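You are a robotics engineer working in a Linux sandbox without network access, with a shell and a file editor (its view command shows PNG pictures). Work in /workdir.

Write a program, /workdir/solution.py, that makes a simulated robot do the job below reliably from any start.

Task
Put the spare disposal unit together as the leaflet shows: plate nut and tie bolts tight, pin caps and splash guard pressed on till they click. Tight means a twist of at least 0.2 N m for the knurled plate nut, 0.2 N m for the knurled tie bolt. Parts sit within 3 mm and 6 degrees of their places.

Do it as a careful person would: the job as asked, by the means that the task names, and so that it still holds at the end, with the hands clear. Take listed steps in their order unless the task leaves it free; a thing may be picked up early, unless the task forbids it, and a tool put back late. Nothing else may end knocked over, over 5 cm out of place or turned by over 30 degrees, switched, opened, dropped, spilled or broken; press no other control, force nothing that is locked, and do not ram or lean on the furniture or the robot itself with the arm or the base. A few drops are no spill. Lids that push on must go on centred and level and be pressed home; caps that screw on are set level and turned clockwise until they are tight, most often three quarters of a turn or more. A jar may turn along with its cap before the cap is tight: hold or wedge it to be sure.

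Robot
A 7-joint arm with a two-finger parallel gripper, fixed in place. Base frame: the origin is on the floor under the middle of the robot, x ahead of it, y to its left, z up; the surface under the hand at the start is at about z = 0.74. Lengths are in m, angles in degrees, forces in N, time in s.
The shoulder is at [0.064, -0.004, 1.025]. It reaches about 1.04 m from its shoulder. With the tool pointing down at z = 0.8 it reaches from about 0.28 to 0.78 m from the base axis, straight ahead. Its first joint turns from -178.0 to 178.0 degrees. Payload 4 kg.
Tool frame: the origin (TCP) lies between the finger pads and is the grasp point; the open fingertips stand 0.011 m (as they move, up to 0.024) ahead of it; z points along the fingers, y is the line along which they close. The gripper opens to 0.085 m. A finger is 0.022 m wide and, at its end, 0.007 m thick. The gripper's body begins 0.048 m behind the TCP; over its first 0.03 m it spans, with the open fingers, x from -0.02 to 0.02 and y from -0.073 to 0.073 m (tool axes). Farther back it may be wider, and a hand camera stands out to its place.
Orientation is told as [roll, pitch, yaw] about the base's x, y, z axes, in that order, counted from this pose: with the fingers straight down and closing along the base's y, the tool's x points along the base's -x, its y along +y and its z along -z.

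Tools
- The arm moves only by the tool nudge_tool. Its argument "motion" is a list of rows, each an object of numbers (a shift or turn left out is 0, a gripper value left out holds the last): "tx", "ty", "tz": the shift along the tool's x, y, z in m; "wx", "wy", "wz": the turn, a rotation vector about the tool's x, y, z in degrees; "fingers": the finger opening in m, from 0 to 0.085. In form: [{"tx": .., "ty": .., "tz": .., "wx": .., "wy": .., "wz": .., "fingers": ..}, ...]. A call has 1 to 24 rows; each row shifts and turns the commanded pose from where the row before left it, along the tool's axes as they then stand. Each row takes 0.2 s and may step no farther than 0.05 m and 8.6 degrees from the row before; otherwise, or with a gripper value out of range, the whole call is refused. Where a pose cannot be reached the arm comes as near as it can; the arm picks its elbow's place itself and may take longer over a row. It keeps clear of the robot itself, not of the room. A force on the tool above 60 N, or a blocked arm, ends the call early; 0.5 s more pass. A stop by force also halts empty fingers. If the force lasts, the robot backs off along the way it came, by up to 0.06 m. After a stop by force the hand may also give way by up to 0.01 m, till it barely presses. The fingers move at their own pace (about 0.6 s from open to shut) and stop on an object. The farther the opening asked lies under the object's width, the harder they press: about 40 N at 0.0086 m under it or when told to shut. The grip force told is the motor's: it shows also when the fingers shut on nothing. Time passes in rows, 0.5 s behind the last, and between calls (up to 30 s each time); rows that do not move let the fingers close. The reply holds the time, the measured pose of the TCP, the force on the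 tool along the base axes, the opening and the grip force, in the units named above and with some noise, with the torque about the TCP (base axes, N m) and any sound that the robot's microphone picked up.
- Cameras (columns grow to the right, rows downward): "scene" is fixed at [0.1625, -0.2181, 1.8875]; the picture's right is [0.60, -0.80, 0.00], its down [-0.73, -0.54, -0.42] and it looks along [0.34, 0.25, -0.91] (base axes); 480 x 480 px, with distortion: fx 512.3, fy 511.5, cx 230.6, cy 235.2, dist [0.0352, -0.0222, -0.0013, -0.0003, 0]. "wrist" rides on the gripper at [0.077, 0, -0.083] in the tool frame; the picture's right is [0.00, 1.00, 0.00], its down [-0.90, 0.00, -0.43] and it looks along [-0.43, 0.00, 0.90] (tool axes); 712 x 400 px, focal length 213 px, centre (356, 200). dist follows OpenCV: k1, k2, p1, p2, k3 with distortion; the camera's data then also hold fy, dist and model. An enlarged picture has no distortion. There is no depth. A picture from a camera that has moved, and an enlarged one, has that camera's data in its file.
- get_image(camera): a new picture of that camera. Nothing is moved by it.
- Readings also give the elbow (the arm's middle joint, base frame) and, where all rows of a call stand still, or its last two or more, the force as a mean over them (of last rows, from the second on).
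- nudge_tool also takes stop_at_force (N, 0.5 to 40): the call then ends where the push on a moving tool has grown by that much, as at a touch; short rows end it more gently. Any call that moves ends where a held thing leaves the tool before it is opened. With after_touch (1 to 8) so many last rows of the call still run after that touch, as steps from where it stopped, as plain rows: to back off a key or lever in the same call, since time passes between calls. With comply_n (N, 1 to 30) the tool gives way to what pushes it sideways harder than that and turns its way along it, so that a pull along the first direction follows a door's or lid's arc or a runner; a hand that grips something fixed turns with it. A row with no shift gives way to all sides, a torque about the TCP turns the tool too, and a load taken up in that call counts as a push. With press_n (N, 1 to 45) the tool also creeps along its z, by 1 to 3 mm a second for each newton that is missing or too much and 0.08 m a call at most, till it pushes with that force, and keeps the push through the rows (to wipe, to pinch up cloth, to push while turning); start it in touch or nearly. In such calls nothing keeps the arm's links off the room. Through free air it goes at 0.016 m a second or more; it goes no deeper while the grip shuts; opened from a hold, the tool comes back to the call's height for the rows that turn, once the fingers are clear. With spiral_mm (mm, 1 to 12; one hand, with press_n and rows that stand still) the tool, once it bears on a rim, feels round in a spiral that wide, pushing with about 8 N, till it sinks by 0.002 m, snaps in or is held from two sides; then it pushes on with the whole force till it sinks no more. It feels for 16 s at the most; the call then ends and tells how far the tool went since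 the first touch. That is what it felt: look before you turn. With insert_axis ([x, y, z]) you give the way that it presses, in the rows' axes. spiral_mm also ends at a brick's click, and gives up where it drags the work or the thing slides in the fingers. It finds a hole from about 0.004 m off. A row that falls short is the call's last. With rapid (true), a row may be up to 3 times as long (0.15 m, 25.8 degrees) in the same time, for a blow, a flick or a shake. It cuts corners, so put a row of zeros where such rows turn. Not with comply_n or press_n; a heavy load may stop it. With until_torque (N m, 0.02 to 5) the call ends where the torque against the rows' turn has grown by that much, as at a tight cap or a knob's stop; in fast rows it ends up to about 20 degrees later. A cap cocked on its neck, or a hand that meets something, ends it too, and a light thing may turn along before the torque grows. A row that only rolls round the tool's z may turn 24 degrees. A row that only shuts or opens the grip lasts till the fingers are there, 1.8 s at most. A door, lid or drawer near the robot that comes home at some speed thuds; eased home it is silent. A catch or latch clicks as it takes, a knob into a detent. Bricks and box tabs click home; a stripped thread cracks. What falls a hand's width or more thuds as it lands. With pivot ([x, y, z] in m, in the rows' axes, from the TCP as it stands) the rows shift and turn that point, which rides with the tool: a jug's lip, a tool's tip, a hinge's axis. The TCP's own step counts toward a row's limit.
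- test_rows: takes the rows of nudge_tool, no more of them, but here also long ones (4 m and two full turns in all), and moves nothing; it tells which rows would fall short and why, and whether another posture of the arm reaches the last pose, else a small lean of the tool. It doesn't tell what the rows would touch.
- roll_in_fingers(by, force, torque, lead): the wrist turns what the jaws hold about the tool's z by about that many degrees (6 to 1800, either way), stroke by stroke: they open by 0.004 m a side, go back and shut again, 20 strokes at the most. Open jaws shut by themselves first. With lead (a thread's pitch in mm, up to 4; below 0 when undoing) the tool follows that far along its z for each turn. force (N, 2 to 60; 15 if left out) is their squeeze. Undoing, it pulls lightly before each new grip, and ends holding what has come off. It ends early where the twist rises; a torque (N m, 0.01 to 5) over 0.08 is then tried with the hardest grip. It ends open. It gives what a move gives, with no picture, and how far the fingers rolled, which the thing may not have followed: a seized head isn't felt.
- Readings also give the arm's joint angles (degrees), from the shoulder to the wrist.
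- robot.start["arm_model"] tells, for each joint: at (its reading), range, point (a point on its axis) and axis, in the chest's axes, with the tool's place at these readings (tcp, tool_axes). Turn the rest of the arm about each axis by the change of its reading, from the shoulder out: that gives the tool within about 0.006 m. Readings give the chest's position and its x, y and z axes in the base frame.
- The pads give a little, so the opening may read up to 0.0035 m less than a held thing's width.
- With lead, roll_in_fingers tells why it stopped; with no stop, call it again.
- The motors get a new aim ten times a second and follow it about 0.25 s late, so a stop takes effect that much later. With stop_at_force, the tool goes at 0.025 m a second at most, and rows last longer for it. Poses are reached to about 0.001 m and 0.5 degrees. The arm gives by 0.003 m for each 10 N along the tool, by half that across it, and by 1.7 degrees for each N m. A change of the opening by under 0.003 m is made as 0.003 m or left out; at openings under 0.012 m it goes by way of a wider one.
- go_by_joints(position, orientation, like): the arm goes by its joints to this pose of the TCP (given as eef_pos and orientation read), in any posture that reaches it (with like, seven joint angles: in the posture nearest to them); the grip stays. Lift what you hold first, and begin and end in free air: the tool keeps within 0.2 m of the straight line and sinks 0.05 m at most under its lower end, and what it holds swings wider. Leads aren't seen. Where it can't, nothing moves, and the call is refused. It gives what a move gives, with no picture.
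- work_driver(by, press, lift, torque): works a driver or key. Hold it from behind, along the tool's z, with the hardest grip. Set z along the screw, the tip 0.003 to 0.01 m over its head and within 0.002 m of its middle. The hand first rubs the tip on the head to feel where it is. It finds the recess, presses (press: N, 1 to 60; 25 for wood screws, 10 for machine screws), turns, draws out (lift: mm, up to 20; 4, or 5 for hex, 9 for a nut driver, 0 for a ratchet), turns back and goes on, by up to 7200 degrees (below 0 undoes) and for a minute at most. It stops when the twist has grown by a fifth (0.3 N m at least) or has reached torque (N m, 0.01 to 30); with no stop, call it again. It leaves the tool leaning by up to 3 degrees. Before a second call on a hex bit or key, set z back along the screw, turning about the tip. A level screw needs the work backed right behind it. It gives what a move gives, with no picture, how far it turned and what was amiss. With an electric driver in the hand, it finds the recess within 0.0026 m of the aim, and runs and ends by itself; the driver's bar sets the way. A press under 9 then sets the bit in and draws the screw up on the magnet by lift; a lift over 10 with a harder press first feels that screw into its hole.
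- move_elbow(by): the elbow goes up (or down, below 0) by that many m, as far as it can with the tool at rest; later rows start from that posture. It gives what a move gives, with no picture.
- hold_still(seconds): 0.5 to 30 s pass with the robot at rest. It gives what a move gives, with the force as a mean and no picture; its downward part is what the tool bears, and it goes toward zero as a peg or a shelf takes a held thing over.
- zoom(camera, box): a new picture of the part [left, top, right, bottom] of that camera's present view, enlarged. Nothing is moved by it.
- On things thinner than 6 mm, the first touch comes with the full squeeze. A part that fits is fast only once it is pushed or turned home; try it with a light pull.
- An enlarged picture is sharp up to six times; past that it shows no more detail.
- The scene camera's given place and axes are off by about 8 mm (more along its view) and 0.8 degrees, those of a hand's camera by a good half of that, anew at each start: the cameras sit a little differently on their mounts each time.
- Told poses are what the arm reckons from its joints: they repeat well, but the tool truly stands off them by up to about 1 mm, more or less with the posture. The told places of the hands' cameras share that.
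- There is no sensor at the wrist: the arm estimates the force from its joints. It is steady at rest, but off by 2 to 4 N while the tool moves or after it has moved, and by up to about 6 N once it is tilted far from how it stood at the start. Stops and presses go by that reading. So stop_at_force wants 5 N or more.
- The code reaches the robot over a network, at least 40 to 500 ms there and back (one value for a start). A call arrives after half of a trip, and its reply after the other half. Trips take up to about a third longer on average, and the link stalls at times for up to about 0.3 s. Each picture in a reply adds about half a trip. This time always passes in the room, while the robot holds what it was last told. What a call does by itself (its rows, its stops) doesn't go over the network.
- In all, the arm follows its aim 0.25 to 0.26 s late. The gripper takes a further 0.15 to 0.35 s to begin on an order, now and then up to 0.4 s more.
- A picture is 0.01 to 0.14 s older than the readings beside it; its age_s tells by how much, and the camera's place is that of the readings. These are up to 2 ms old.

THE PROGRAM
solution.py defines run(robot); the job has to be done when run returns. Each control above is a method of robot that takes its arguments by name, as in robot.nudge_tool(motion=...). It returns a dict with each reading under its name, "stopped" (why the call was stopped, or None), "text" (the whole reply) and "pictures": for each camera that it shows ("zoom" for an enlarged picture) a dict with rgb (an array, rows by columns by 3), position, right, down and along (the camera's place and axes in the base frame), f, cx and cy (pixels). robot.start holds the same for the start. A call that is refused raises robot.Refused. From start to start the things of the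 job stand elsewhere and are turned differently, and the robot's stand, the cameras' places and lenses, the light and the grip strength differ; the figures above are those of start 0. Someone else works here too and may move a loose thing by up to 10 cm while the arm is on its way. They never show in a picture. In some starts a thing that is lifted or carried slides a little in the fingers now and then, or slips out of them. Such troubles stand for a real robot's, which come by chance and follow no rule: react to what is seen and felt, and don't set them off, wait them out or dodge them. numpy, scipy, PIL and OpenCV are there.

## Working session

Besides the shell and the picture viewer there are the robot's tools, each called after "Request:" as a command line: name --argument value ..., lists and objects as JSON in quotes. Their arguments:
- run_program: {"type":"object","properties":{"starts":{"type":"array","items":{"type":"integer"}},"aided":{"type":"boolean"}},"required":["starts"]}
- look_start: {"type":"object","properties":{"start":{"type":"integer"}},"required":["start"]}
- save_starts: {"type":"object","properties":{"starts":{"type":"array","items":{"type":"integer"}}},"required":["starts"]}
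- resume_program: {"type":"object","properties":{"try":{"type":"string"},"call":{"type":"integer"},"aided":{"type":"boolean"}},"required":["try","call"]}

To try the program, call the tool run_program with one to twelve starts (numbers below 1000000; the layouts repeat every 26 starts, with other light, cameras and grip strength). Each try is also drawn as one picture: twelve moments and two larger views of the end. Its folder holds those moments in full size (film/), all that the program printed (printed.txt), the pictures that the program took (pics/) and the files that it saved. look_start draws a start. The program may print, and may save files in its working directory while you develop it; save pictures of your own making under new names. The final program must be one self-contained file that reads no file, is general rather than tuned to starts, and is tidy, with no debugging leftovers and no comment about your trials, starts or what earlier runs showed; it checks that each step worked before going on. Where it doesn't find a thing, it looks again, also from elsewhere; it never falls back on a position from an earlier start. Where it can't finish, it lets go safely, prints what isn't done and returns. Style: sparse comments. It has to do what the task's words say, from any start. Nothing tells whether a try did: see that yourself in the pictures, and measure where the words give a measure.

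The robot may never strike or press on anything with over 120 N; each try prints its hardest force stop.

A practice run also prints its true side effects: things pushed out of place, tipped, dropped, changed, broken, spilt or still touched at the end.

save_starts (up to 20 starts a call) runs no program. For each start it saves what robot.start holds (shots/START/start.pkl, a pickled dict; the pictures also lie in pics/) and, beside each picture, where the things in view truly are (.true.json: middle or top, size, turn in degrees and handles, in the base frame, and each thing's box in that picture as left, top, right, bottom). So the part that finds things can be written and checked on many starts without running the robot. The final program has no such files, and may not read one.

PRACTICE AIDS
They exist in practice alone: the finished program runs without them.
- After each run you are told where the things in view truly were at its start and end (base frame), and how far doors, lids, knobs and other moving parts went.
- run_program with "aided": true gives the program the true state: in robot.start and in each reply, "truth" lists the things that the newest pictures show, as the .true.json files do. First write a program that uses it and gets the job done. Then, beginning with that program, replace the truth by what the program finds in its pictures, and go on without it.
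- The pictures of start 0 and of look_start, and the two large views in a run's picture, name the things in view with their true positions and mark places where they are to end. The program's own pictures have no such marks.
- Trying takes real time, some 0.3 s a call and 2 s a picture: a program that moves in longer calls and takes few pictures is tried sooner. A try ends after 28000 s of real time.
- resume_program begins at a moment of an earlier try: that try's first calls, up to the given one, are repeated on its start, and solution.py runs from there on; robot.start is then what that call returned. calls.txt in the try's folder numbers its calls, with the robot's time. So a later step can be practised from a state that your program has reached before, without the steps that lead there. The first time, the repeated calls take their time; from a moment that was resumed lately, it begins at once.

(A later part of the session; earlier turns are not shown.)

View /tmp/a.png

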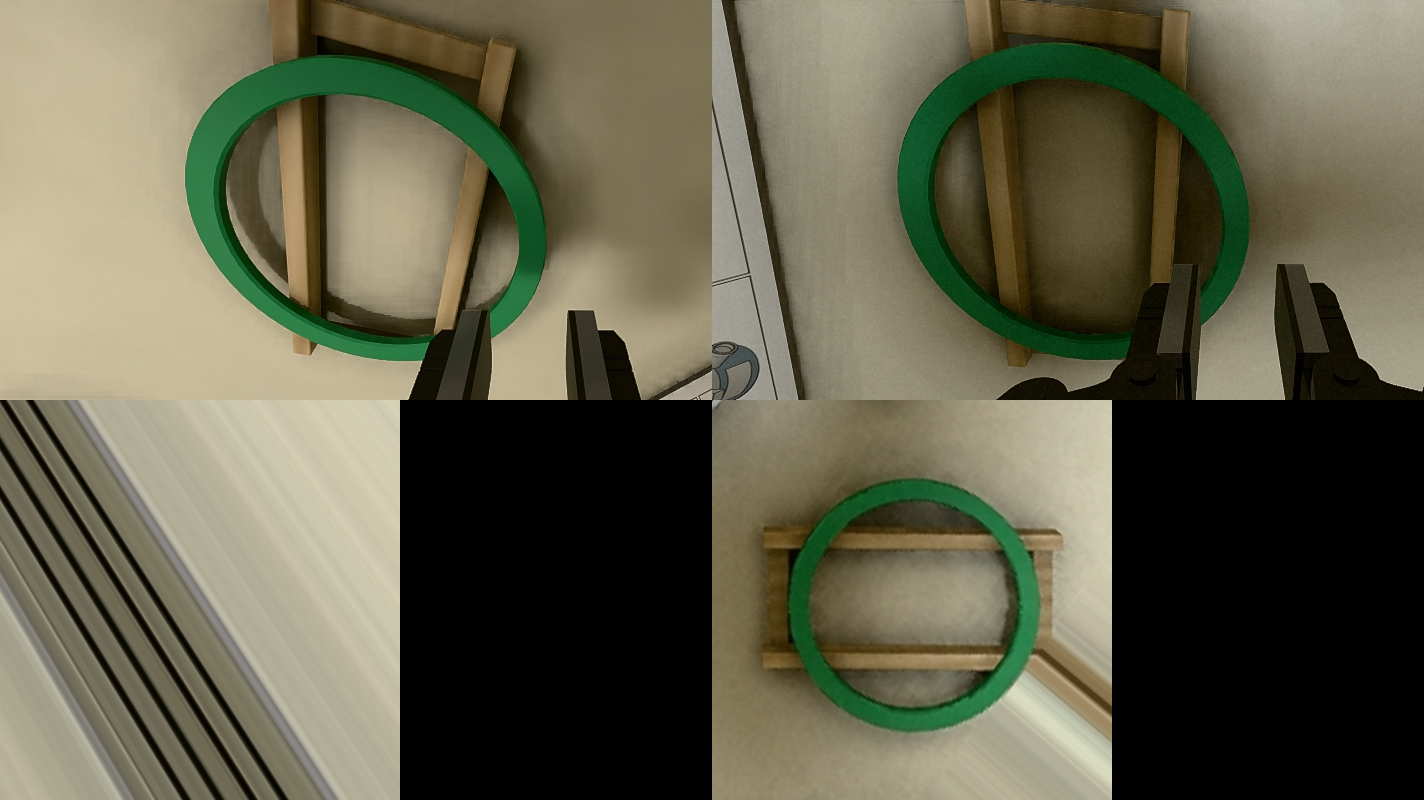

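```bash
cd /workdir && wc -l src/*.py dev/*.py && cat src/a_geometry.py src/b_parts.py
```

```text
   185 src/a_geometry.py
   155 src/b_parts.py
   193 src/c_fit.py
   189 src/d_find.py
   170 src/e_arm.py
   242 src/f_bench.py
   301 src/g_hand.py
   133 src/h_job.py
    30 dev/ba0.py
     8 dev/ed.py
    54 dev/exp1.py
    92 dev/exp2.py
    41 dev/lib.py
    71 dev/meas.py
    41 dev/meas2.py
    62 dev/meas3.py
    29 dev/t1.py
    21 dev/t2.py
    21 dev/t_find.py
    22 dev/t_leaf.py
    70 dev/t_plan.py
    31 dev/x_cal.py
   114 dev/x_log.py
    19 dev/x_survey.py
  2294 total
"""Puts the spare disposal unit together. Lengths are in mm and angles in degrees."""
import contextlib
import itertools
import math
from collections import defaultdict, namedtuple
from functools import cached_property

import cv2
import numpy as np
from scipy import ndimage
from scipy.spatial.transform import Rotation

UP = np.array([0.0, 0.0, 1.0])
DOWN = np.diag([-1.0, 1.0, -1.0])


# ---------------------------------------------------------------- poses

def rot(vector):
    return cv2.Rodrigues(np.radians(np.asarray(vector, float)))[0]


def rotz(angle):
    return rot([0, 0, angle])


def rotvec(R):
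    return Rotation.from_matrix(R).as_rotvec(degrees=True)


def pose(p=(0, 0, 0), R=np.eye(3)):
    T = np.eye(4)
    T[:3, :3], T[:3, 3] = R, p
    return T


def inv(T):
    return pose(-T[:3, :3].T @ T[:3, 3], T[:3, :3].T)


def apply(T, points):
    return np.asarray(points, float) @ T[:3, :3].T + T[:3, 3]


def shifted(T, by):
    return pose(T[:3, 3] + by, T[:3, :3])


def raised(T, by):
    return shifted(T, by * UP)


def unit(v):
    return v / (np.linalg.norm(v, axis=-1, keepdims=True) + 1e-12)


def bearing(v):
    return math.degrees(math.atan2(v[1], v[0]))


def polar(radius, angle, z=0.0):
    return np.array([radius * math.cos(math.radians(angle)), radius * math.sin(math.radians(angle)), z])


def wrap(angle, period=360.0):
    return (angle + period / 2) % period - period / 2


def tilt_of(T):
    return math.degrees(math.acos(np.clip(T[2, 2], -1, 1)))


def apart(A, B):
    """Level distance between two poses."""
    return float(np.linalg.norm(A[:2, 3] - B[:2, 3]))


# ---------------------------------------------------------------- shapes

class Shape:
    """Upright tubes and boxes, and the edges that a camera sees on them."""

    def __init__(self, spacing):
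        self.spacing = spacing
        self.points, self.tangents = np.zeros((0, 3)), np.zeros((0, 3))
        self.tubes, self.boxes, self.barrels = [], [], []

    def add(self, points, tangents):
        self.points = np.vstack([self.points, points])
        self.tangents = np.vstack([self.tangents, tangents])
        return self

    def count(self, length, least):
        return max(least, int(length / self.spacing))

    def circle(self, r, z, at=(0, 0)):
        a = np.linspace(0, 2 * np.pi, self.count(6.3 * r, 16), endpoint=False)
        return self.add(np.c_[at[0] + r * np.cos(a), at[1] + r * np.sin(a), z + 0 * a],
                        np.c_[-np.sin(a), np.cos(a), 0 * a])

    def line(self, a, b):
        a, b = np.asarray(a, float), np.asarray(b, float)
        n = self.count(np.linalg.norm(b - a), 2)
        return self.add(a + np.outer((np.arange(n) + 0.5) / n, b - a), np.tile(unit(b - a), (n, 1)))

    def tube(self, r0, r1, z0, z1, at=(0, 0), rims=True):
        self.tubes.append((np.array([at[0], at[1]], float), r0, r1, z0, z1))
        self.barrels.append((np.array([at[0], at[1]], float), r1, z0, z1))
        if rims:
            for r, z in itertools.product((r0, r1) if r0 else (r1,), (z0, z1)):
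                self.circle(r, z, at)
        return self

    def bevelled(self, r0, r1, z0, z1, inner=0.0, outer=0.0):
        """A tube whose inner and outer edges are chamfered."""
        self.tube(r0 + inner, r1, z0 + outer, z1 - outer, rims=False)
        self.tubes.append((np.zeros(2), r0 + inner, r1 - outer, z0, z1))
        self.tubes.append((np.zeros(2), r0, r1 - outer, z0 + inner, z1 - inner))
        rims = {(r1, z0 + outer), (r1, z1 - outer), (r1 - outer, z1)}
        if r0:
            rims |= {(r0, z0 + inner), (r0, z1 - inner), (r0 + inner, z1)}
        for r, z in sorted(rims):
            self.circle(r, z)
        return self

    def box(self, x, y, z, turn=0.0, edges=True, lean=0.0):
        R = rotz(turn) @ rot([-lean, 0, 0])
        low, high = np.array([x, y, z], float).T
        self.boxes.append((R, low, high))
        if edges:
            for a, b in itertools.combinations(itertools.product(x, y, z), 2):
                if sum(p != q for p, q in zip(a, b)) == 1:
                    self.line(R @ a, R @ b)
        return self

    @cached_property
    def ball(self):
        """Middle and radius of a ball that holds the solids."""
        corners = [np.r_[at, 0] + polar(r, a, z) for at, _, r, *ends in self.tubes for z in ends
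                   for a in range(0, 360, 45)]
        corners += [R @ c for R, low, high in self.boxes for c in itertools.product(*zip(low, high))]
        middle = (np.min(corners, axis=0) + np.max(corners, axis=0)) / 2
        return middle, np.linalg.norm(corners - middle, axis=1).max()

    def edges(self, eye):
        """Edge points and tangents, with the outlines of the barrels as seen from the eye."""
        points, tangents = [self.points], [self.tangents]
        for at, r, z0, z1 in self.barrels:
            away = eye[:2] - at
            spread = math.degrees(math.acos(min(1.0, r / (np.linalg.norm(away) + 1e-9))))
            n = self.count(z1 - z0, 2)
            for side in (-spread, spread) if spread > 15 else ():
                foot = at + polar(r, bearing(away) + side)[:2]
                points.append(np.c_[np.tile(foot, (n, 1)), z0 + (np.arange(n) + 0.5) / n * (z1 - z0)])
                tangents.append(np.tile(UP, (n, 1)))
        return np.vstack(points), np.vstack(tangents)

    def hides(self, points, eye, grow):
        """Which points the solids, grown by that much, hide from the eye."""
        ray = eye - points + 1e-9
        hidden = np.zeros(len(points), bool)
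        for at, r0, r1, z0, z1 in self.tubes:
            t = np.sort((np.array([[z0 - grow], [z1 + grow]]) - points[:, 2]) / ray[:, 2], axis=0).clip(0, 1)
            p, d = points[:, :2] - at, ray[:, :2]
            nearest = np.clip(-(p * d).sum(1) / (d * d).sum(1), t[0], t[1])
            near, a, b = (np.linalg.norm(p + d * s[:, None], axis=1) for s in (nearest, t[0], t[1]))
            hidden |= (t[1] > t[0]) & (near < r1 + grow) & (np.maximum(a, b) > (r0 - grow if r0 else -1))
        for R, low, high in self.boxes:
            p, d = points @ R, ray @ R + 1e-9
            a, b = (low - grow - p) / d, (high + grow - p) / d
            hidden |= np.minimum(a, b).max(1).clip(0, 1) < np.maximum(a, b).min(1).clip(0, 1)
        return hidden

    def distance(self, points):
        """Signed distance of each point from the solids."""
        gaps = []
        for at, r0, r1, z0, z1 in self.tubes:
            r = np.linalg.norm(points[:, :2] - at, axis=1)
            gaps.append(np.c_[np.maximum(r - r1, r0 - r) if r0 else r - r1,
                              np.maximum(points[:, 2] - z1, z0 - points[:, 2])])
        for R, low, high in self.boxes:
            gaps.append(np.maximum(low - points @ R, points @ R - high))
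        return np.min([np.linalg.norm(g.clip(0), axis=1) + g.max(1).clip(None, 0) for g in gaps], axis=0)


# ---------------------------------------------------------------- the parts

TABLE = 740.0
EARS = (30, 150, 270)
EAR_RADIUS = 80.0
PIN_RADIUS = 31.0


def motor_shape():
    s = Shape(2.5).tube(52, 61.6, 0, 103.4, rims=False).tube(53.5, 61.6, 100, 105, rims=False)
    s.tube(0, 60, 0, 86.2, rims=False).box((50, 96), (-17, 17), (52, 86), -30, edges=False)
    s.barrels.clear()
    s.tube(0, 4.95, 86, 121, rims=False)
    s.circle(61.55, 105).circle(53.47, 105).circle(52, 103.35).circle(52, 86.35).circle(4, 122)
    for ear in EARS:
        R = rotz(ear)
        s.box((61, 88.9), (-9.85, 9.85), (88.1, 105), ear).circle(3.7, 105, polar(EAR_RADIUS, ear))
        for side in (1, -1):
            s.box((64.75, 72), sorted((3.75 * side, 9.85 * side)), (105, 119), ear, edges=False)
            s.box((64.75, 72), sorted((6.2 * side, 9.85 * side)), (105, 123.8), ear, edges=False)
            prong = [(3.75 * side, 105), (3.75 * side, 119), (6.2 * side, 123.8), (9.85 * side, 123.8),
                     (9.85 * side, 105)]
            for a, b in zip(prong, prong[1:]):
                s.line(R @ (64.75, *a), R @ (72, *a))
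                for x in (64.75, 72):
                    s.line(R @ (x, *a), R @ (x, *b))
    return s


def plate_shape():
    s = Shape(2.0).tube(5.3, 44.7, 0, 4, rims=False).tube(6.2, 14, 3, 15, rims=False)
    s.circle(44.7, 0.3).circle(44.6, 4).circle(14, 4).circle(13.9, 15).circle(6.25, 15)
    for side in (0, 180):
        s.tube(0, 2.95, 4, 21.2, polar(PIN_RADIUS, side), rims=False).circle(2.15, 22, polar(PIN_RADIUS, side))
        for dot in range(50, 131, 20):
            s.circle(2, 4, polar(36.1, side + dot))
    return s


def nut_shape():
    s = Shape(1.0).tube(0, 12.5, 0, 17.5, rims=False).tube(0, 10.8, 0, 20, rims=False)
    s.barrels = [(np.zeros(2), 12.95, 1, 17.5)]
    return s.circle(12.7, 0.4).circle(12.83, 17.8).circle(10.92, 20)


def slotted_shape():
    s = Shape(2.5).bevelled(47.5, 51.45, 0, 35, 0.6, 0.6)
    s.spacing = 5.0
    for slot, r in itertools.product(range(0, 360, 15), (47.3, 51.55)):
        corners = [rotz(slot) @ (r, y, z) for y, z in ((-1.8, 9), (1.8, 9), (1.8, 26), (-1.8, 26), (-1.8, 9))]
        for a, b in zip(corners, corners[1:]):
            s.line(a, b)
    return s


def hopper_shape():
    s = Shape(2.5).tube(52.3, 60.75, 0, 50, rims=False).tube(38.2, 60.75, 48, 54, rims=False)
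    s.tube(38.2, 42.95, 53, 85.7, rims=False)
    s.circle(60.75, 0.2).circle(60.75, 54).circle(42.95, 54).circle(42.85, 85.7).circle(38.2, 85.7)
    for ear in EARS:
        s.box((59.7, 90.85), (-10.7, 10.7), (48, 54), ear).circle(3.85, 54, polar(EAR_RADIUS, ear))
        s.box((60, 71), (-2.7, 2.7), (0, 48), ear)
    return s


def guard_shape():
    s = Shape(2.5).tube(43.3, 48.45, 0.3, 15.6, rims=False).tube(21, 48, 11, 16, rims=False)
    s.barrels.pop()
    s.circle(48.45, 0.3).circle(48.45, 15.6).circle(21, 16).circle(21, 11)
    for slit, y in itertools.product(range(0, 360, 45), (-0.7, 0.7)):
        s.line(rotz(slit) @ (23, y, 16), rotz(slit) @ (40, y, 16))
    return s


def bolt_shape():
    s = Shape(1.5).tube(0, 2.92, 1.4, 16.5, rims=False).tube(0, 2.75, 16.5, 69, rims=False)
    s.tube(0, 6.95, 69, 75).tube(0, 12.35, 75, 86.7).tube(0, 11, 80, 88, rims=False).circle(11, 88)
    return s.circle(1.7, 0).circle(1.65, 0).circle(1.6, 0)


def block_shape():
    s = Shape(3.0).box((-85, 85), (-25, 25), (0, 40))
    for x in (-60, 0, 60):
        s.circle(3.7, 40, (x, 0))
    return s


def leaflet_shape():
    s, R = Shape(6.0), rot([-30, 0, 0])
    s.box((-215, 215), (0, 12), (0, 308), edges=False, lean=30)
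    for depth in (30, 60, 90, 120):
        s.box((-215, 215), (depth, 165), (0, 1.7 * depth), edges=False)
    for height in (0, 97, 186, 308):
        s.line(R @ (-215, 0, height), R @ (215, 0, height))
    for x in (-215, 215):
        s.line((x, 0, 0), R @ (x, 0, 308))
    return s


SHAPES = {
    "motor": motor_shape(),
    "seal": Shape(1.2).bevelled(5.35, 15, 0, 8, 1, 0.6),
    "plate": plate_shape(),
    "nut": nut_shape(),
    "lug": Shape(1.0).box((-6.45, 6.45), (-13.4, 13.4), (0.1, 9.85)).circle(3.5, 9.85),
    "cap": Shape(0.8).bevelled(0, 7, 0, 11, 0, 0.9),
    "ring": slotted_shape(),
    "gasket": Shape(2.5).tube(52, 62, 0.5, 5.2),
    "hopper": hopper_shape(),
    "bolt": bolt_shape(),
    "mount": Shape(2.5).bevelled(43.65, 55.6, 0, 9, 1, 0),
    "guard": guard_shape(),
    "block": block_shape(),
    "rack": Shape(5.0).tube(0, 80, 0, 12),
    "leaflet": leaflet_shape(),
}
HEAD = Shape(1.5).tube(0, 12.35, 74, 88)
OUTLET = Shape(1.5).tube(0, 14, 62, 88, rims=False).tube(0, 16.5, 88, 96)
OUTLET_PLACE = pose([0, 0, 69], rotz(-30) @ rot([0, 90, 0]))


# ---------------------------------------------------------------- the hand

MOUNT = pose([76.9, 0, -82.9], rot([-20, -20, 88.37]))


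def finger_tip(opening):
    """How far the fingertips stand ahead of the TCP; they swing on links."""
    return math.sqrt(57.5 ** 2 - (opening / 2 - 5.7) ** 2) - 33.1


def finger_shape(opening):
    s, y, tip = Shape(3.0), opening / 2, finger_tip(opening)
    for side in (0, 180):
        s.box((-11, 11), (y, y + 8), (tip - 38, tip - 3.5), side, edges=False)
        s.box((-8.7, 8.7), (y, y + 8), (tip - 38, tip), side, edges=False)
        s.box((-8, 8), (y + 4, y + 15), (tip - 38, tip - 7), side, edges=False)
        s.box((-20, 20), (y + 2, y + 34), (tip - 90, tip - 38), side, edges=False)
    return s


def hand_balls(opening):
    """Balls (x, y, z, radius) that make up the hand, in the tool's frame."""
    y, tip = opening / 2, finger_tip(opening)
    finger = [(x, y + out, tip - up, 0) for x in (-11, -5.5, 0, 5.5, 11) for out in (0, 7.5)
              for up in (0, 6, 14, 24, 36)]
    finger += [(x, y + 7.5, tip - up, 5) for x in (-3, 3) for up in (13, 20, 28, 36)]
    for x in (-8, 8):
        finger += [(x, y + 8, tip - 45, 10), (x, y + 25, tip - 51, 11), (x, y / 2 + 43, tip / 2 - 63, 14),
                   (x, 60, -75, 15), (x, y / 2 + 10, tip / 2 - 62, 14)]
    body = [(0, 0, -100, 42), (0, 0, -135, 45), (82, 0, -95, 32), (50, 0, -120, 20)]
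    body += [(0, 0, -back, 55) for back in (180, 225, 270, 310)]
    return np.vstack([finger, np.array(finger) * [1, -1, 1, 1], body])
```

```bash
cd /workdir && cat src/c_fit.py src/d_find.py
```

```text
# ---------------------------------------------------------------- fitting shapes to pictures

def camera_pose(picture):
    R = np.column_stack([picture["right"], picture["down"], picture["along"]])
    return pose(1000 * np.asarray(picture["position"]), Rotation.from_matrix(R).as_matrix())


def sample(image, uv):
    uv = np.asarray(uv, np.float32)
    return cv2.remap(image, uv[..., 0], uv[..., 1], cv2.INTER_LINEAR, borderMode=cv2.BORDER_REPLICATE)


def edge_field(tone):
    """Doubled edge direction at each pixel, of unit length where the edge is crisp."""
    gx, gy = (cv2.Sobel(tone, cv2.CV_32F, *order, scale=1 / 8) for order in ((1, 0), (0, 1)))
    xx, yy, xy = (gx * gx).sum(2), (gy * gy).sum(2), (gx * gy).sum(2)
    return np.dstack([xx - yy, 2 * xy]) / (xx + yy + 0.2 ** 2)[..., None]


def doubled(normals):
    return np.c_[normals[:, 0] ** 2 - normals[:, 1] ** 2, 2 * normals[:, 0] * normals[:, 1]]


class View:
    """A picture, its camera, and the things that are known to stand in its way."""

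    def __init__(self, picture, correction=np.eye(4), tool=None, screens=()):
        self.rgb = np.asarray(picture["rgb"], np.uint8)
        self.f, self.centre = picture["f"], np.array([picture["cx"], picture["cy"]]) - 0.5
        self.told = camera_pose(picture)
        self.camera = self.told @ correction
        self.tool, self.screens = tool, list(screens)
        self.tone = cv2.GaussianBlur(np.sqrt(self.rgb.astype(np.float32) + 8), (0, 0), 0.8)
        self.field = edge_field(self.tone)

    def project(self, points):
        q = apply(inv(self.camera), points)
        return self.f * q[..., :2] / np.maximum(q[..., 2:], 1.0) + self.centre

    def covers(self, uv, margin=3):
        return ((uv > margin) & (uv < np.array(self.rgb.shape[1::-1]) - 1 - margin)).all(-1)

    def on_level(self, uv, z):
        """Where the rays of these pixels meet the level z."""
        uv = np.asarray(uv, float)
        rays = np.concatenate([(uv - self.centre) / self.f, np.ones_like(uv[..., :1])], -1) @ self.camera[:3, :3].T
        return self.camera[:3, 3] + rays * (z - self.camera[2, 3]) / rays[..., 2:]

    def screened(self, points):
        eye, hidden = self.camera[:3, 3], np.zeros(len(points), bool)
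        rays = unit(points - eye)
        for shape, T, grow in self.screens:
            middle, radius = apply(T, shape.ball[0]) - eye, shape.ball[1] + 2
            near = ~hidden & (middle @ middle - (rays @ middle) ** 2 < radius ** 2)
            if near.any():
                hidden[near] = shape.hides(apply(inv(T), points[near]), apply(inv(T), eye), grow)
        return hidden

    def outline(self, shape, T):
        """The visible edge points of a shape: places, pixels and normals in the picture."""
        eye = apply(inv(T), self.camera[:3, 3])
        local, tangents = shape.edges(eye)
        points = apply(T, local)
        uv = self.project(points)
        keep = self.covers(uv) & ~shape.hides(local, eye, -0.15) & ~self.screened(points)
        along = unit(self.project(points + 0.1 * tangents @ T[:3, :3].T) - uv)
        return points[keep], uv[keep], (along[:, ::-1] * [1, -1])[keep]

    def contrast(self, uv, normals, reach):
        """Edge strength at each pixel step from -reach to reach along the normals."""
        lines = uv[:, None] + normals[:, None] * np.arange(-reach - 0.5, reach + 1)[:, None]
        aside = (normals[:, ::-1] * [1, -1])[:, None]
        profile = sum(sample(self.tone, lines + s * aside) for s in (-1.5, 0, 1.5)) / 3
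        return np.linalg.norm(np.diff(profile, axis=1), axis=2)

    def match(self, uv, normals, reach):
        """Offset and firmness of the likeliest edge near each predicted pixel."""
        g = self.contrast(uv, normals, reach + 4)
        a, b, c = g[:, 3:-5], g[:, 4:-4], g[:, 5:-3]
        crisp = (b - 0.8 * np.minimum(g[:, :-8], g[:, 8:])).clip(0) * ((b >= a) & (b > c))
        firm = crisp ** 2 / (crisp ** 2 + 0.16 ** 2)
        steps = np.arange(-reach, reach + 1)
        rows = np.arange(len(uv))
        best = (firm * crisp ** 0.25 * np.exp(-1.5 * (steps / reach) ** 2)).argmax(1)
        a, b, c = a[rows, best], b[rows, best], c[rows, best]
        return steps[best] + np.clip(0.5 * (c - a) / (2 * b - a - c + 1e-6), -0.5, 0.5), firm[rows, best]

    def slopes(self, points, normals):
        """Pixels along the normal for each mm that a point moves."""
        q = apply(inv(self.camera), points)
        return self.f / q[:, 2:] * np.c_[normals, -(normals * q[:, :2]).sum(1) / q[:, 2]] @ self.camera[:3, :3].T


def nudged(T, step, pivot):
    """T shifted by step[:3] and turned by step[3:] about the pivot."""
    R = rot(step[3:])
    return pose(pivot + step[:3] - R @ pivot, R) @ T


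def edge_equations(view, shape, T, reach):
    """Edge points, their slopes, how far off they are seen, and their weights."""
    points, uv, normals = view.outline(shape, T)
    if len(points) < 8:
        return points[:0], points[:0], np.zeros(0), np.zeros(0)
    offsets, firm = view.match(uv, normals, reach)
    weights = firm / (1 + (3 * offsets / reach) ** 2) ** 2 * min(1.0, 100 / len(points))
    return points, view.slopes(points, normals), offsets, weights


def agreement(view, shape, T, within=1.5):
    """The share of a shape's visible edges that show in the picture."""
    _, uv, normals = view.outline(shape, T)
    if len(uv) < 12:
        return 0.0
    offsets, firm = view.match(uv, normals, math.ceil(within))
    return float(np.mean(firm * (np.abs(offsets) < within)))


def shown(view, shape, T):
    """As agreement, with a third of a mm allowed in near views."""
    return agreement(view, shape, T, max(1.5, 0.35 * view.f / np.linalg.norm(T[:3, 3] - view.camera[:3, 3])))


def scan(view, shape, poses, span, step, plane=np.eye(3)[:2]):
    """The best of these poses, each tried at shifts of up to span in that plane."""
    steps = np.arange(-round(span / step), round(span / step) + 1) * step
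    shifts = np.array(list(itertools.product(steps, steps))) @ plane
    best, field = (-1.0, poses[0]), None
    for T in poses:
        points, uv, normals = view.outline(shape, T)
        if len(points) < 16:
            continue
        some = slice(None, None, len(uv) // 250 + 1)
        q = apply(inv(view.camera), points[some]) + (shifts @ view.camera[:3, :3])[:, None]
        if field is None:
            field = cv2.GaussianBlur(view.field, (0, 0), max(0.6 * step * view.f / q[..., 2].mean(), 0.5))
        moved = view.f * q[..., :2] / q[..., 2:] + view.centre
        scores = (sample(field, moved) * doubled(normals[some])).sum((1, 2)) / (moved.shape[1] + 20)
        if scores.max() > best[0]:
            best = scores.max(), shifted(T, shifts[scores.argmax()])
    return best[1]


def fit(views, shape, T, sigma, reaches=(6, 4, 3, 2, 2), axes=np.eye(3), pivot=None):
    """Pulls a pose onto the edges; sigma tells how freely it shifts and turns along the axes."""
    pivot = T[:3, 3] if pivot is None else pivot
    stiffness = np.diag(1 / np.square(np.maximum(sigma, 1e-4)))
    total = np.zeros(6)
    for reach in reaches:
        H, g = stiffness.copy(), -stiffness @ total
        for view in views:
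            points, slopes, offsets, weights = edge_equations(view, shape, T, reach)
            J = np.c_[slopes @ axes, np.radians(np.cross(points - pivot, slopes)) @ axes]
            H += J.T @ (J * weights[:, None])
            g += J.T @ (weights * offsets)
        step = np.linalg.solve(H, g)
        total += step
        T = nudged(T, np.r_[axes @ step[:3], axes @ step[3:]], pivot)
        pivot = pivot + axes @ step[:3]
    return T


def solve_mount(views, sightings):
    """The hand camera's true offset and the motor's pose, from where each view saw it."""
    correction, T = np.eye(4), sightings[0]
    marks = np.array([polar(60, a, 105) for a in EARS])
    seen = [apply(inv(v.camera) @ S, marks) for v, S in zip(views, sightings)]
    T = pose([*T[:2, 3], TABLE], rotz(bearing(T[:, 0])))
    stiffness = np.diag(1 / np.square([6, 6, 6, 0.6, 0.6, 0.6, 50, 50, 0.4, 1e-3, 1e-3, 20]))
    for reach in (0, 0, 0, 7, 5, 3, 2, 2, 2):
        H = stiffness.copy()
        g = -stiffness @ np.r_[correction[:3, 3], rotvec(correction[:3, :3]), 0, 0, T[2, 3] - TABLE, 0, 0, 0]
        for view, local in zip(views, seen):
            view.camera = view.told @ correction
            if reach:
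                points, slopes, offsets, weights = edge_equations(view, SHAPES["motor"], T, reach)
            else:
                points, slopes = np.repeat(apply(T, marks), 3, axis=0), np.tile(np.eye(3), (3, 1))
                offsets, weights = (apply(view.camera, local) - apply(T, marks)).ravel(), np.ones(9)
            R, eye = view.camera[:3, :3], view.camera[:3, 3]
            J = np.c_[-slopes @ R, -np.radians(np.cross(points - eye, slopes)) @ R,
                      slopes, np.radians(np.cross(points - T[:3, 3], slopes))]
            Hv, gv = J.T @ (J * weights[:, None]), J.T @ (weights * offsets)
            # Each view may be off by itself, as the arm's reckoning is.
            own = Hv[:, :6] @ np.linalg.inv(Hv[:6, :6] + np.diag(1 / np.square([0.25] * 3 + [0.05] * 3)))
            H += Hv - own @ Hv[:6]
            g += gv - own @ gv[:6]
        step = np.linalg.solve(H, g)
        correction = correction @ pose(step[:3], rot(step[3:6]))
        T = nudged(T, step[6:], T[:3, 3])
    return correction, T


# ---------------------------------------------------------------- finding things on the table

# Hue, saturation and value ranges.
COLOURS = {
    "red": ((-18, 14), (0.5, 1), (0.18, 1)),
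    "orange": ((15, 36), (0.68, 1), (0.25, 1)),
    "brass": ((36, 62), (0.49, 1), (0.2, 1)),
    "green": ((105, 175), (0.35, 1), (0.1, 1)),
    "black": ((-90, 270), (0, 1), (0, 0.25)),
    "wood": ((20, 52), (0.25, 0.9), (0.15, 1)),
    "steel": ((-90, 270), (0, 0.5), (0.08, 1)),
}
# Colour, height of the face seen from above, period of the turn, and least share of edges seen.
LOOKS = {
    "motor": ("steel", 105, 120, 0.4), "hopper": ("black", 54, 120, 0.3), "block": ("wood", 40, 180, 0.4),
    "guard": ("black", 16, 45, 0.4), "gasket": ("green", 5, 0, 0.45), "ring": ("steel", 35, 15, 0.45),
    "mount": ("steel", 9, 0, 0.4), "plate": ("steel", 4, 180, 0.5), "bolt": ("brass", 12, 360, 0.56),
    "nut": ("brass", 14, 0, 0.35), "seal": ("orange", 7, 0, 0.5), "cap": ("red", 8, 0, 0.45),
    "lug": ("steel", 10, 180, 0.5),
}
BOLT_HEAD = np.array([0.0, 0.0, 81.5])
RACK = 12.0
TILTS = defaultdict(lambda: (0,), bolt=(82.6,))


def coloured(rgb, colour):
    hsv = cv2.cvtColor(rgb.astype(np.float32) / 255, cv2.COLOR_RGB2HSV)
    hsv[..., 0] = wrap(hsv[..., 0] - 90) + 90
    low, high = np.array(COLOURS[colour]).T
    return ((hsv >= low) & (hsv <= high)).all(-1)


def body_pixels(view, shape, T):
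    """Pixels spread over what is seen of a shape."""
    _, uv, _ = view.outline(shape, T)
    if len(uv) < 12:
        return uv[:0]
    grid = np.array(list(itertools.product(*np.linspace(uv.min(0), uv.max(0), 28).T)))
    eye = apply(inv(T), view.camera[:3, 3])
    rays = unit(np.c_[(grid - view.centre) / view.f, np.ones(len(grid))] @ (inv(T) @ view.camera)[:3, :3].T)
    depth = np.linalg.norm(eye - shape.points.mean(0))
    return grid[shape.hides(eye + 3 * depth * rays, eye, -0.5) & ~view.screened(apply(T, eye + depth * rays))]


def colour_share(view, kind, T):
    uv = body_pixels(view, HEAD if kind == "bolt" else SHAPES[kind], T)
    return coloured(sample(view.rgb, uv[None]), LOOKS[kind][0]).mean() if len(uv) > 10 else 0.0


def share_in_view(view, shape, T):
    points = apply(T, shape.points[::3])
    return np.mean(view.covers(view.project(points)) & ~view.screened(points))


def colour_seeds(view, kind):
    colour, height = LOOKS[kind][:2]
    mask = cv2.morphologyEx(coloured(view.rgb, colour).astype(np.uint8), cv2.MORPH_CLOSE, np.ones((3, 3)))
    size = view.f / (view.camera[2, 3] - TABLE) * (5 if kind == "cap" else 9)
    mask = mask.astype(np.float32)
    lumps = cv2.GaussianBlur(mask, (0, 0), 0.8 * size) - cv2.GaussianBlur(mask, (0, 0), 2 * size)
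    rows, columns = np.nonzero((lumps == ndimage.maximum_filter(lumps, int(2 * size) + 1)) & (lumps > 0.15))
    order = np.argsort(-lumps[rows, columns])[:8]
    return [(view.on_level([columns[i], rows[i]], TABLE + height)[:2], 0.0) for i in order]


def face_seeds(view, kind, level):
    """Places and turns at which the edges of the kind's upper face show at that level."""
    shape, height, period = SHAPES[kind], *LOOKS[kind][1:3]
    cell = 0.9 if kind == "lug" else 1.5
    w, h = view.rgb.shape[1::-1]
    corners = view.on_level([[0, 0], [w, 0], [0, h], [w, h]], level + height)[:, :2]
    corners = corners.clip(view.camera[:2, 3] - 480, view.camera[:2, 3] + 480)
    x, y = np.meshgrid(*(np.arange(a, b, cell) for a, b in zip(corners.min(0), corners.max(0) + 200 * cell / 100)))
    uv = view.project(np.dstack([x, y, 0 * x + level + height]))
    finer = cell * view.f / (view.camera[2, 3] - level - height)
    field = edge_field(sample(cv2.GaussianBlur(view.tone, (0, 0), 0.4 * finer), uv)) * view.covers(uv)[..., None]
    field = cv2.GaussianBlur(field, (0, 0), 0.7)
    face = (np.abs(shape.points[:, 2] - height) < 0.7) & (np.abs(shape.tangents[:, 2]) < 0.5)
    half = int(np.linalg.norm(shape.points[face, :2], axis=1).max() / cell) + 2
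    best, turns = np.full(x.shape, -1.0, np.float32), np.zeros(x.shape)
    for turn in {"lug": range(0, period, 12), "block": range(0, period, 4)}.get(kind, [0]):
        R = rotz(turn)
        spots = np.round(shape.points[face] @ R.T / cell).astype(int) + half
        kernel = np.zeros((2 * half + 1, 2 * half + 1, 2), np.float32)
        np.add.at(kernel, (spots[:, 1], spots[:, 0]), -doubled(shape.tangents[face] @ R.T) / face.sum())
        score = sum(cv2.filter2D(field[..., i], -1, kernel[..., i], borderType=cv2.BORDER_CONSTANT) for i in (0, 1))
        turns[score > best] = turn
        best = np.maximum(best, score)
    rows, columns = np.nonzero((best == ndimage.maximum_filter(best, 7)) & (best > 0.15))
    order = np.argsort(-best[rows, columns])[:8 if kind == "lug" else 4]
    return [(np.array([x[i, j], y[i, j]]), turns[i, j]) for i, j in zip(rows[order], columns[order])]


def rest(kind, place, turn, tilt, level=TABLE):
    """The pose of a thing that lies on that level, turned and tilted so."""
    shape, R = SHAPES[kind], rotz(turn) @ rot([0, tilt, 0])
    middle = R @ (BOLT_HEAD if kind == "bolt" else shape.ball[0] * UP)
    return pose([*(place - middle[:2]), level - ((shape.points @ R[2]).min() if tilt else 0)], R)


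def resting_poses(kind, place, turn, level):
    turns = turn + np.arange(-6, 7, 2) if kind in ("lug", "block") else np.arange(0, max(LOOKS[kind][2], 1), 3)
    return [rest(kind, place, a, TILTS[kind][0], level) for a in turns]


def true_up(view, kind, T):
    """Settles what a fit of edges leaves in doubt: the plate's dots and the bolt's threads all look alike."""
    if kind == "plate":
        turned = scan(view, SHAPES[kind], [T @ pose(R=rotz(turn)) for turn in range(-90, 90, 2)], 0.6, 0.6)
        fits = [fit([view], SHAPES[kind], P, [0.5, 0.5, 0, 0, 0, 3]) for P in (T, turned)]
        return max(fits, key=lambda P: shown(view, SHAPES[kind], P))
    if kind != "bolt":
        return T
    head = apply(T, BOLT_HEAD)
    across = unit(np.cross(T[:3, 2], head - view.camera[:3, 3]))
    heights, front = np.linspace(-5, 5, 40), 1.7 * np.cross(T[:3, 2], across) @ T[:3, :3]

    def ending(swing):
        spine = apply(nudged(T, np.r_[0, 0, 0, swing * across], head), np.outer(heights - 0.8, UP) + front)
        uv = view.project(spine[:, None] + np.outer(np.linspace(-3.5, 3.5, 15), across))
        if not view.covers(uv).all() or view.screened(spine[8:]).any():
            return 0.0
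        busy = np.log(0.15 + np.linalg.norm(np.diff(sample(view.tone, uv), axis=1), axis=2).mean(1))
        weights = np.sign(heights) * (6 - np.abs(heights))
        return 2 * busy @ weights / np.abs(weights).sum() - 0.01 * abs(swing)

    swing = max(np.arange(-16, 16.1, 0.25), key=ending)
    return nudged(T, np.r_[0, 0, 0, swing * across], head) if ending(swing) > ending(0) + 1 else T


def settle(view, kind, T, loose=1.0):
    """Fits a thing that rests on something level; a bolt may also lie across something."""
    if kind != "bolt":
        return fit([view], SHAPES[kind], T, [4, 4, 0.5 * loose, 0, 0, 5 if LOOKS[kind][2] else 0])
    T = fit([view], SHAPES[kind], T, [4, 4, 0.5 * loose, 3, 3, 5], pivot=apply(T, BOLT_HEAD))
    if abs(tilt_of(T) - TILTS[kind][0]) > 6:
        return T
    flat = rest(kind, apply(T, BOLT_HEAD)[:2], bearing(T[:, 2]), TILTS[kind][0])
    flat = fit([view], SHAPES[kind], flat, [4, 4, 0.3, 0, 0, 5], pivot=apply(T, BOLT_HEAD))
    return flat if shown(view, SHAPES[kind], flat) > shown(view, SHAPES[kind], T) - 0.05 else T


def likeness(view, kind, T):
    """How well the picture bears out such a thing at T; at least 1 if it is there."""
    if colour_share(view, kind, T) < 0.4:
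        return 0.0
    return shown(view, SHAPES[kind], T) / LOOKS[kind][3]


def detect(view, kind):
    """Things of this kind in the picture, as (likeness, pose), best first."""
    found = []
    for level in (TABLE, TABLE + RACK) if kind == "gasket" else (TABLE,):
        by_colour = kind in ("bolt", "nut", "seal", "cap")
        for place, turn in colour_seeds(view, kind) if by_colour else face_seeds(view, kind, level):
            poses = resting_poses(kind, place, turn, level)
            if kind != "bolt" and colour_share(view, kind, poses[0]) < 0.25:
                continue
            T = settle(view, kind, scan(view, SHAPES[kind], poses, 6, 1.2), 6.0)
            seen = share_in_view(view, SHAPES[kind], T)
            if seen > 0.55:
                score = likeness(view, kind, T) * (0.55 + 0.45 * seen) - 0.02 * abs(T[2, 3] - poses[0][2, 3])
                ray = apply(T, SHAPES[kind].ball[0]) - view.camera[:3, 3]
                found.append((score, T if kind == "bolt" else shifted(T, ray * (poses[0][2, 3] - T[2, 3]) / ray[2])))
    return sorted(found, key=lambda f: -f[0])


def find_leaflet(near, scene, work):
    """The leaflet's pose; it stands behind these points of the work and faces the robot."""
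    shape = SHAPES["leaflet"]
    best = pose([*work.mean(0)[:2], TABLE], rotz(bearing(work.mean(0)) - 90))
    for views, span, step, turns in (([*near, scene], 400, 12, range(-75, 76, 3)), (near, 60, 4, range(-5, 6))):
        shifts = np.array(list(itertools.product(*[np.arange(-span, span + 1, step)] * 2, [0])))
        fields = [cv2.GaussianBlur(v.field, (0, 0), 0.4 * step * v.f / (v.camera[2, 3] - TABLE)) for v in views]
        tried = [(-math.inf, best)]
        for T in (best @ pose(R=rotz(turn)) for turn in turns):
            free = shifts[shifts @ T[:3, 1] > apply(inv(T), work)[:, 1].max()]
            if not len(free):
                continue
            points, scores = apply(T, shape.points[::3]), np.zeros(len(free))
            for view, field in zip(views, fields):
                along = unit(view.project(points + shape.tangents[::3] @ T[:3, :3].T) - view.project(points))
                uv = view.project(points + free[:, None])
                scores -= ((sample(field, uv) * doubled(along)).sum(2) * view.covers(uv)).sum(1)
            tried.append((scores.max(), shifted(T, free[scores.argmax()])))
        best = max(tried, key=lambda t: t[0])[1]
    return best
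```

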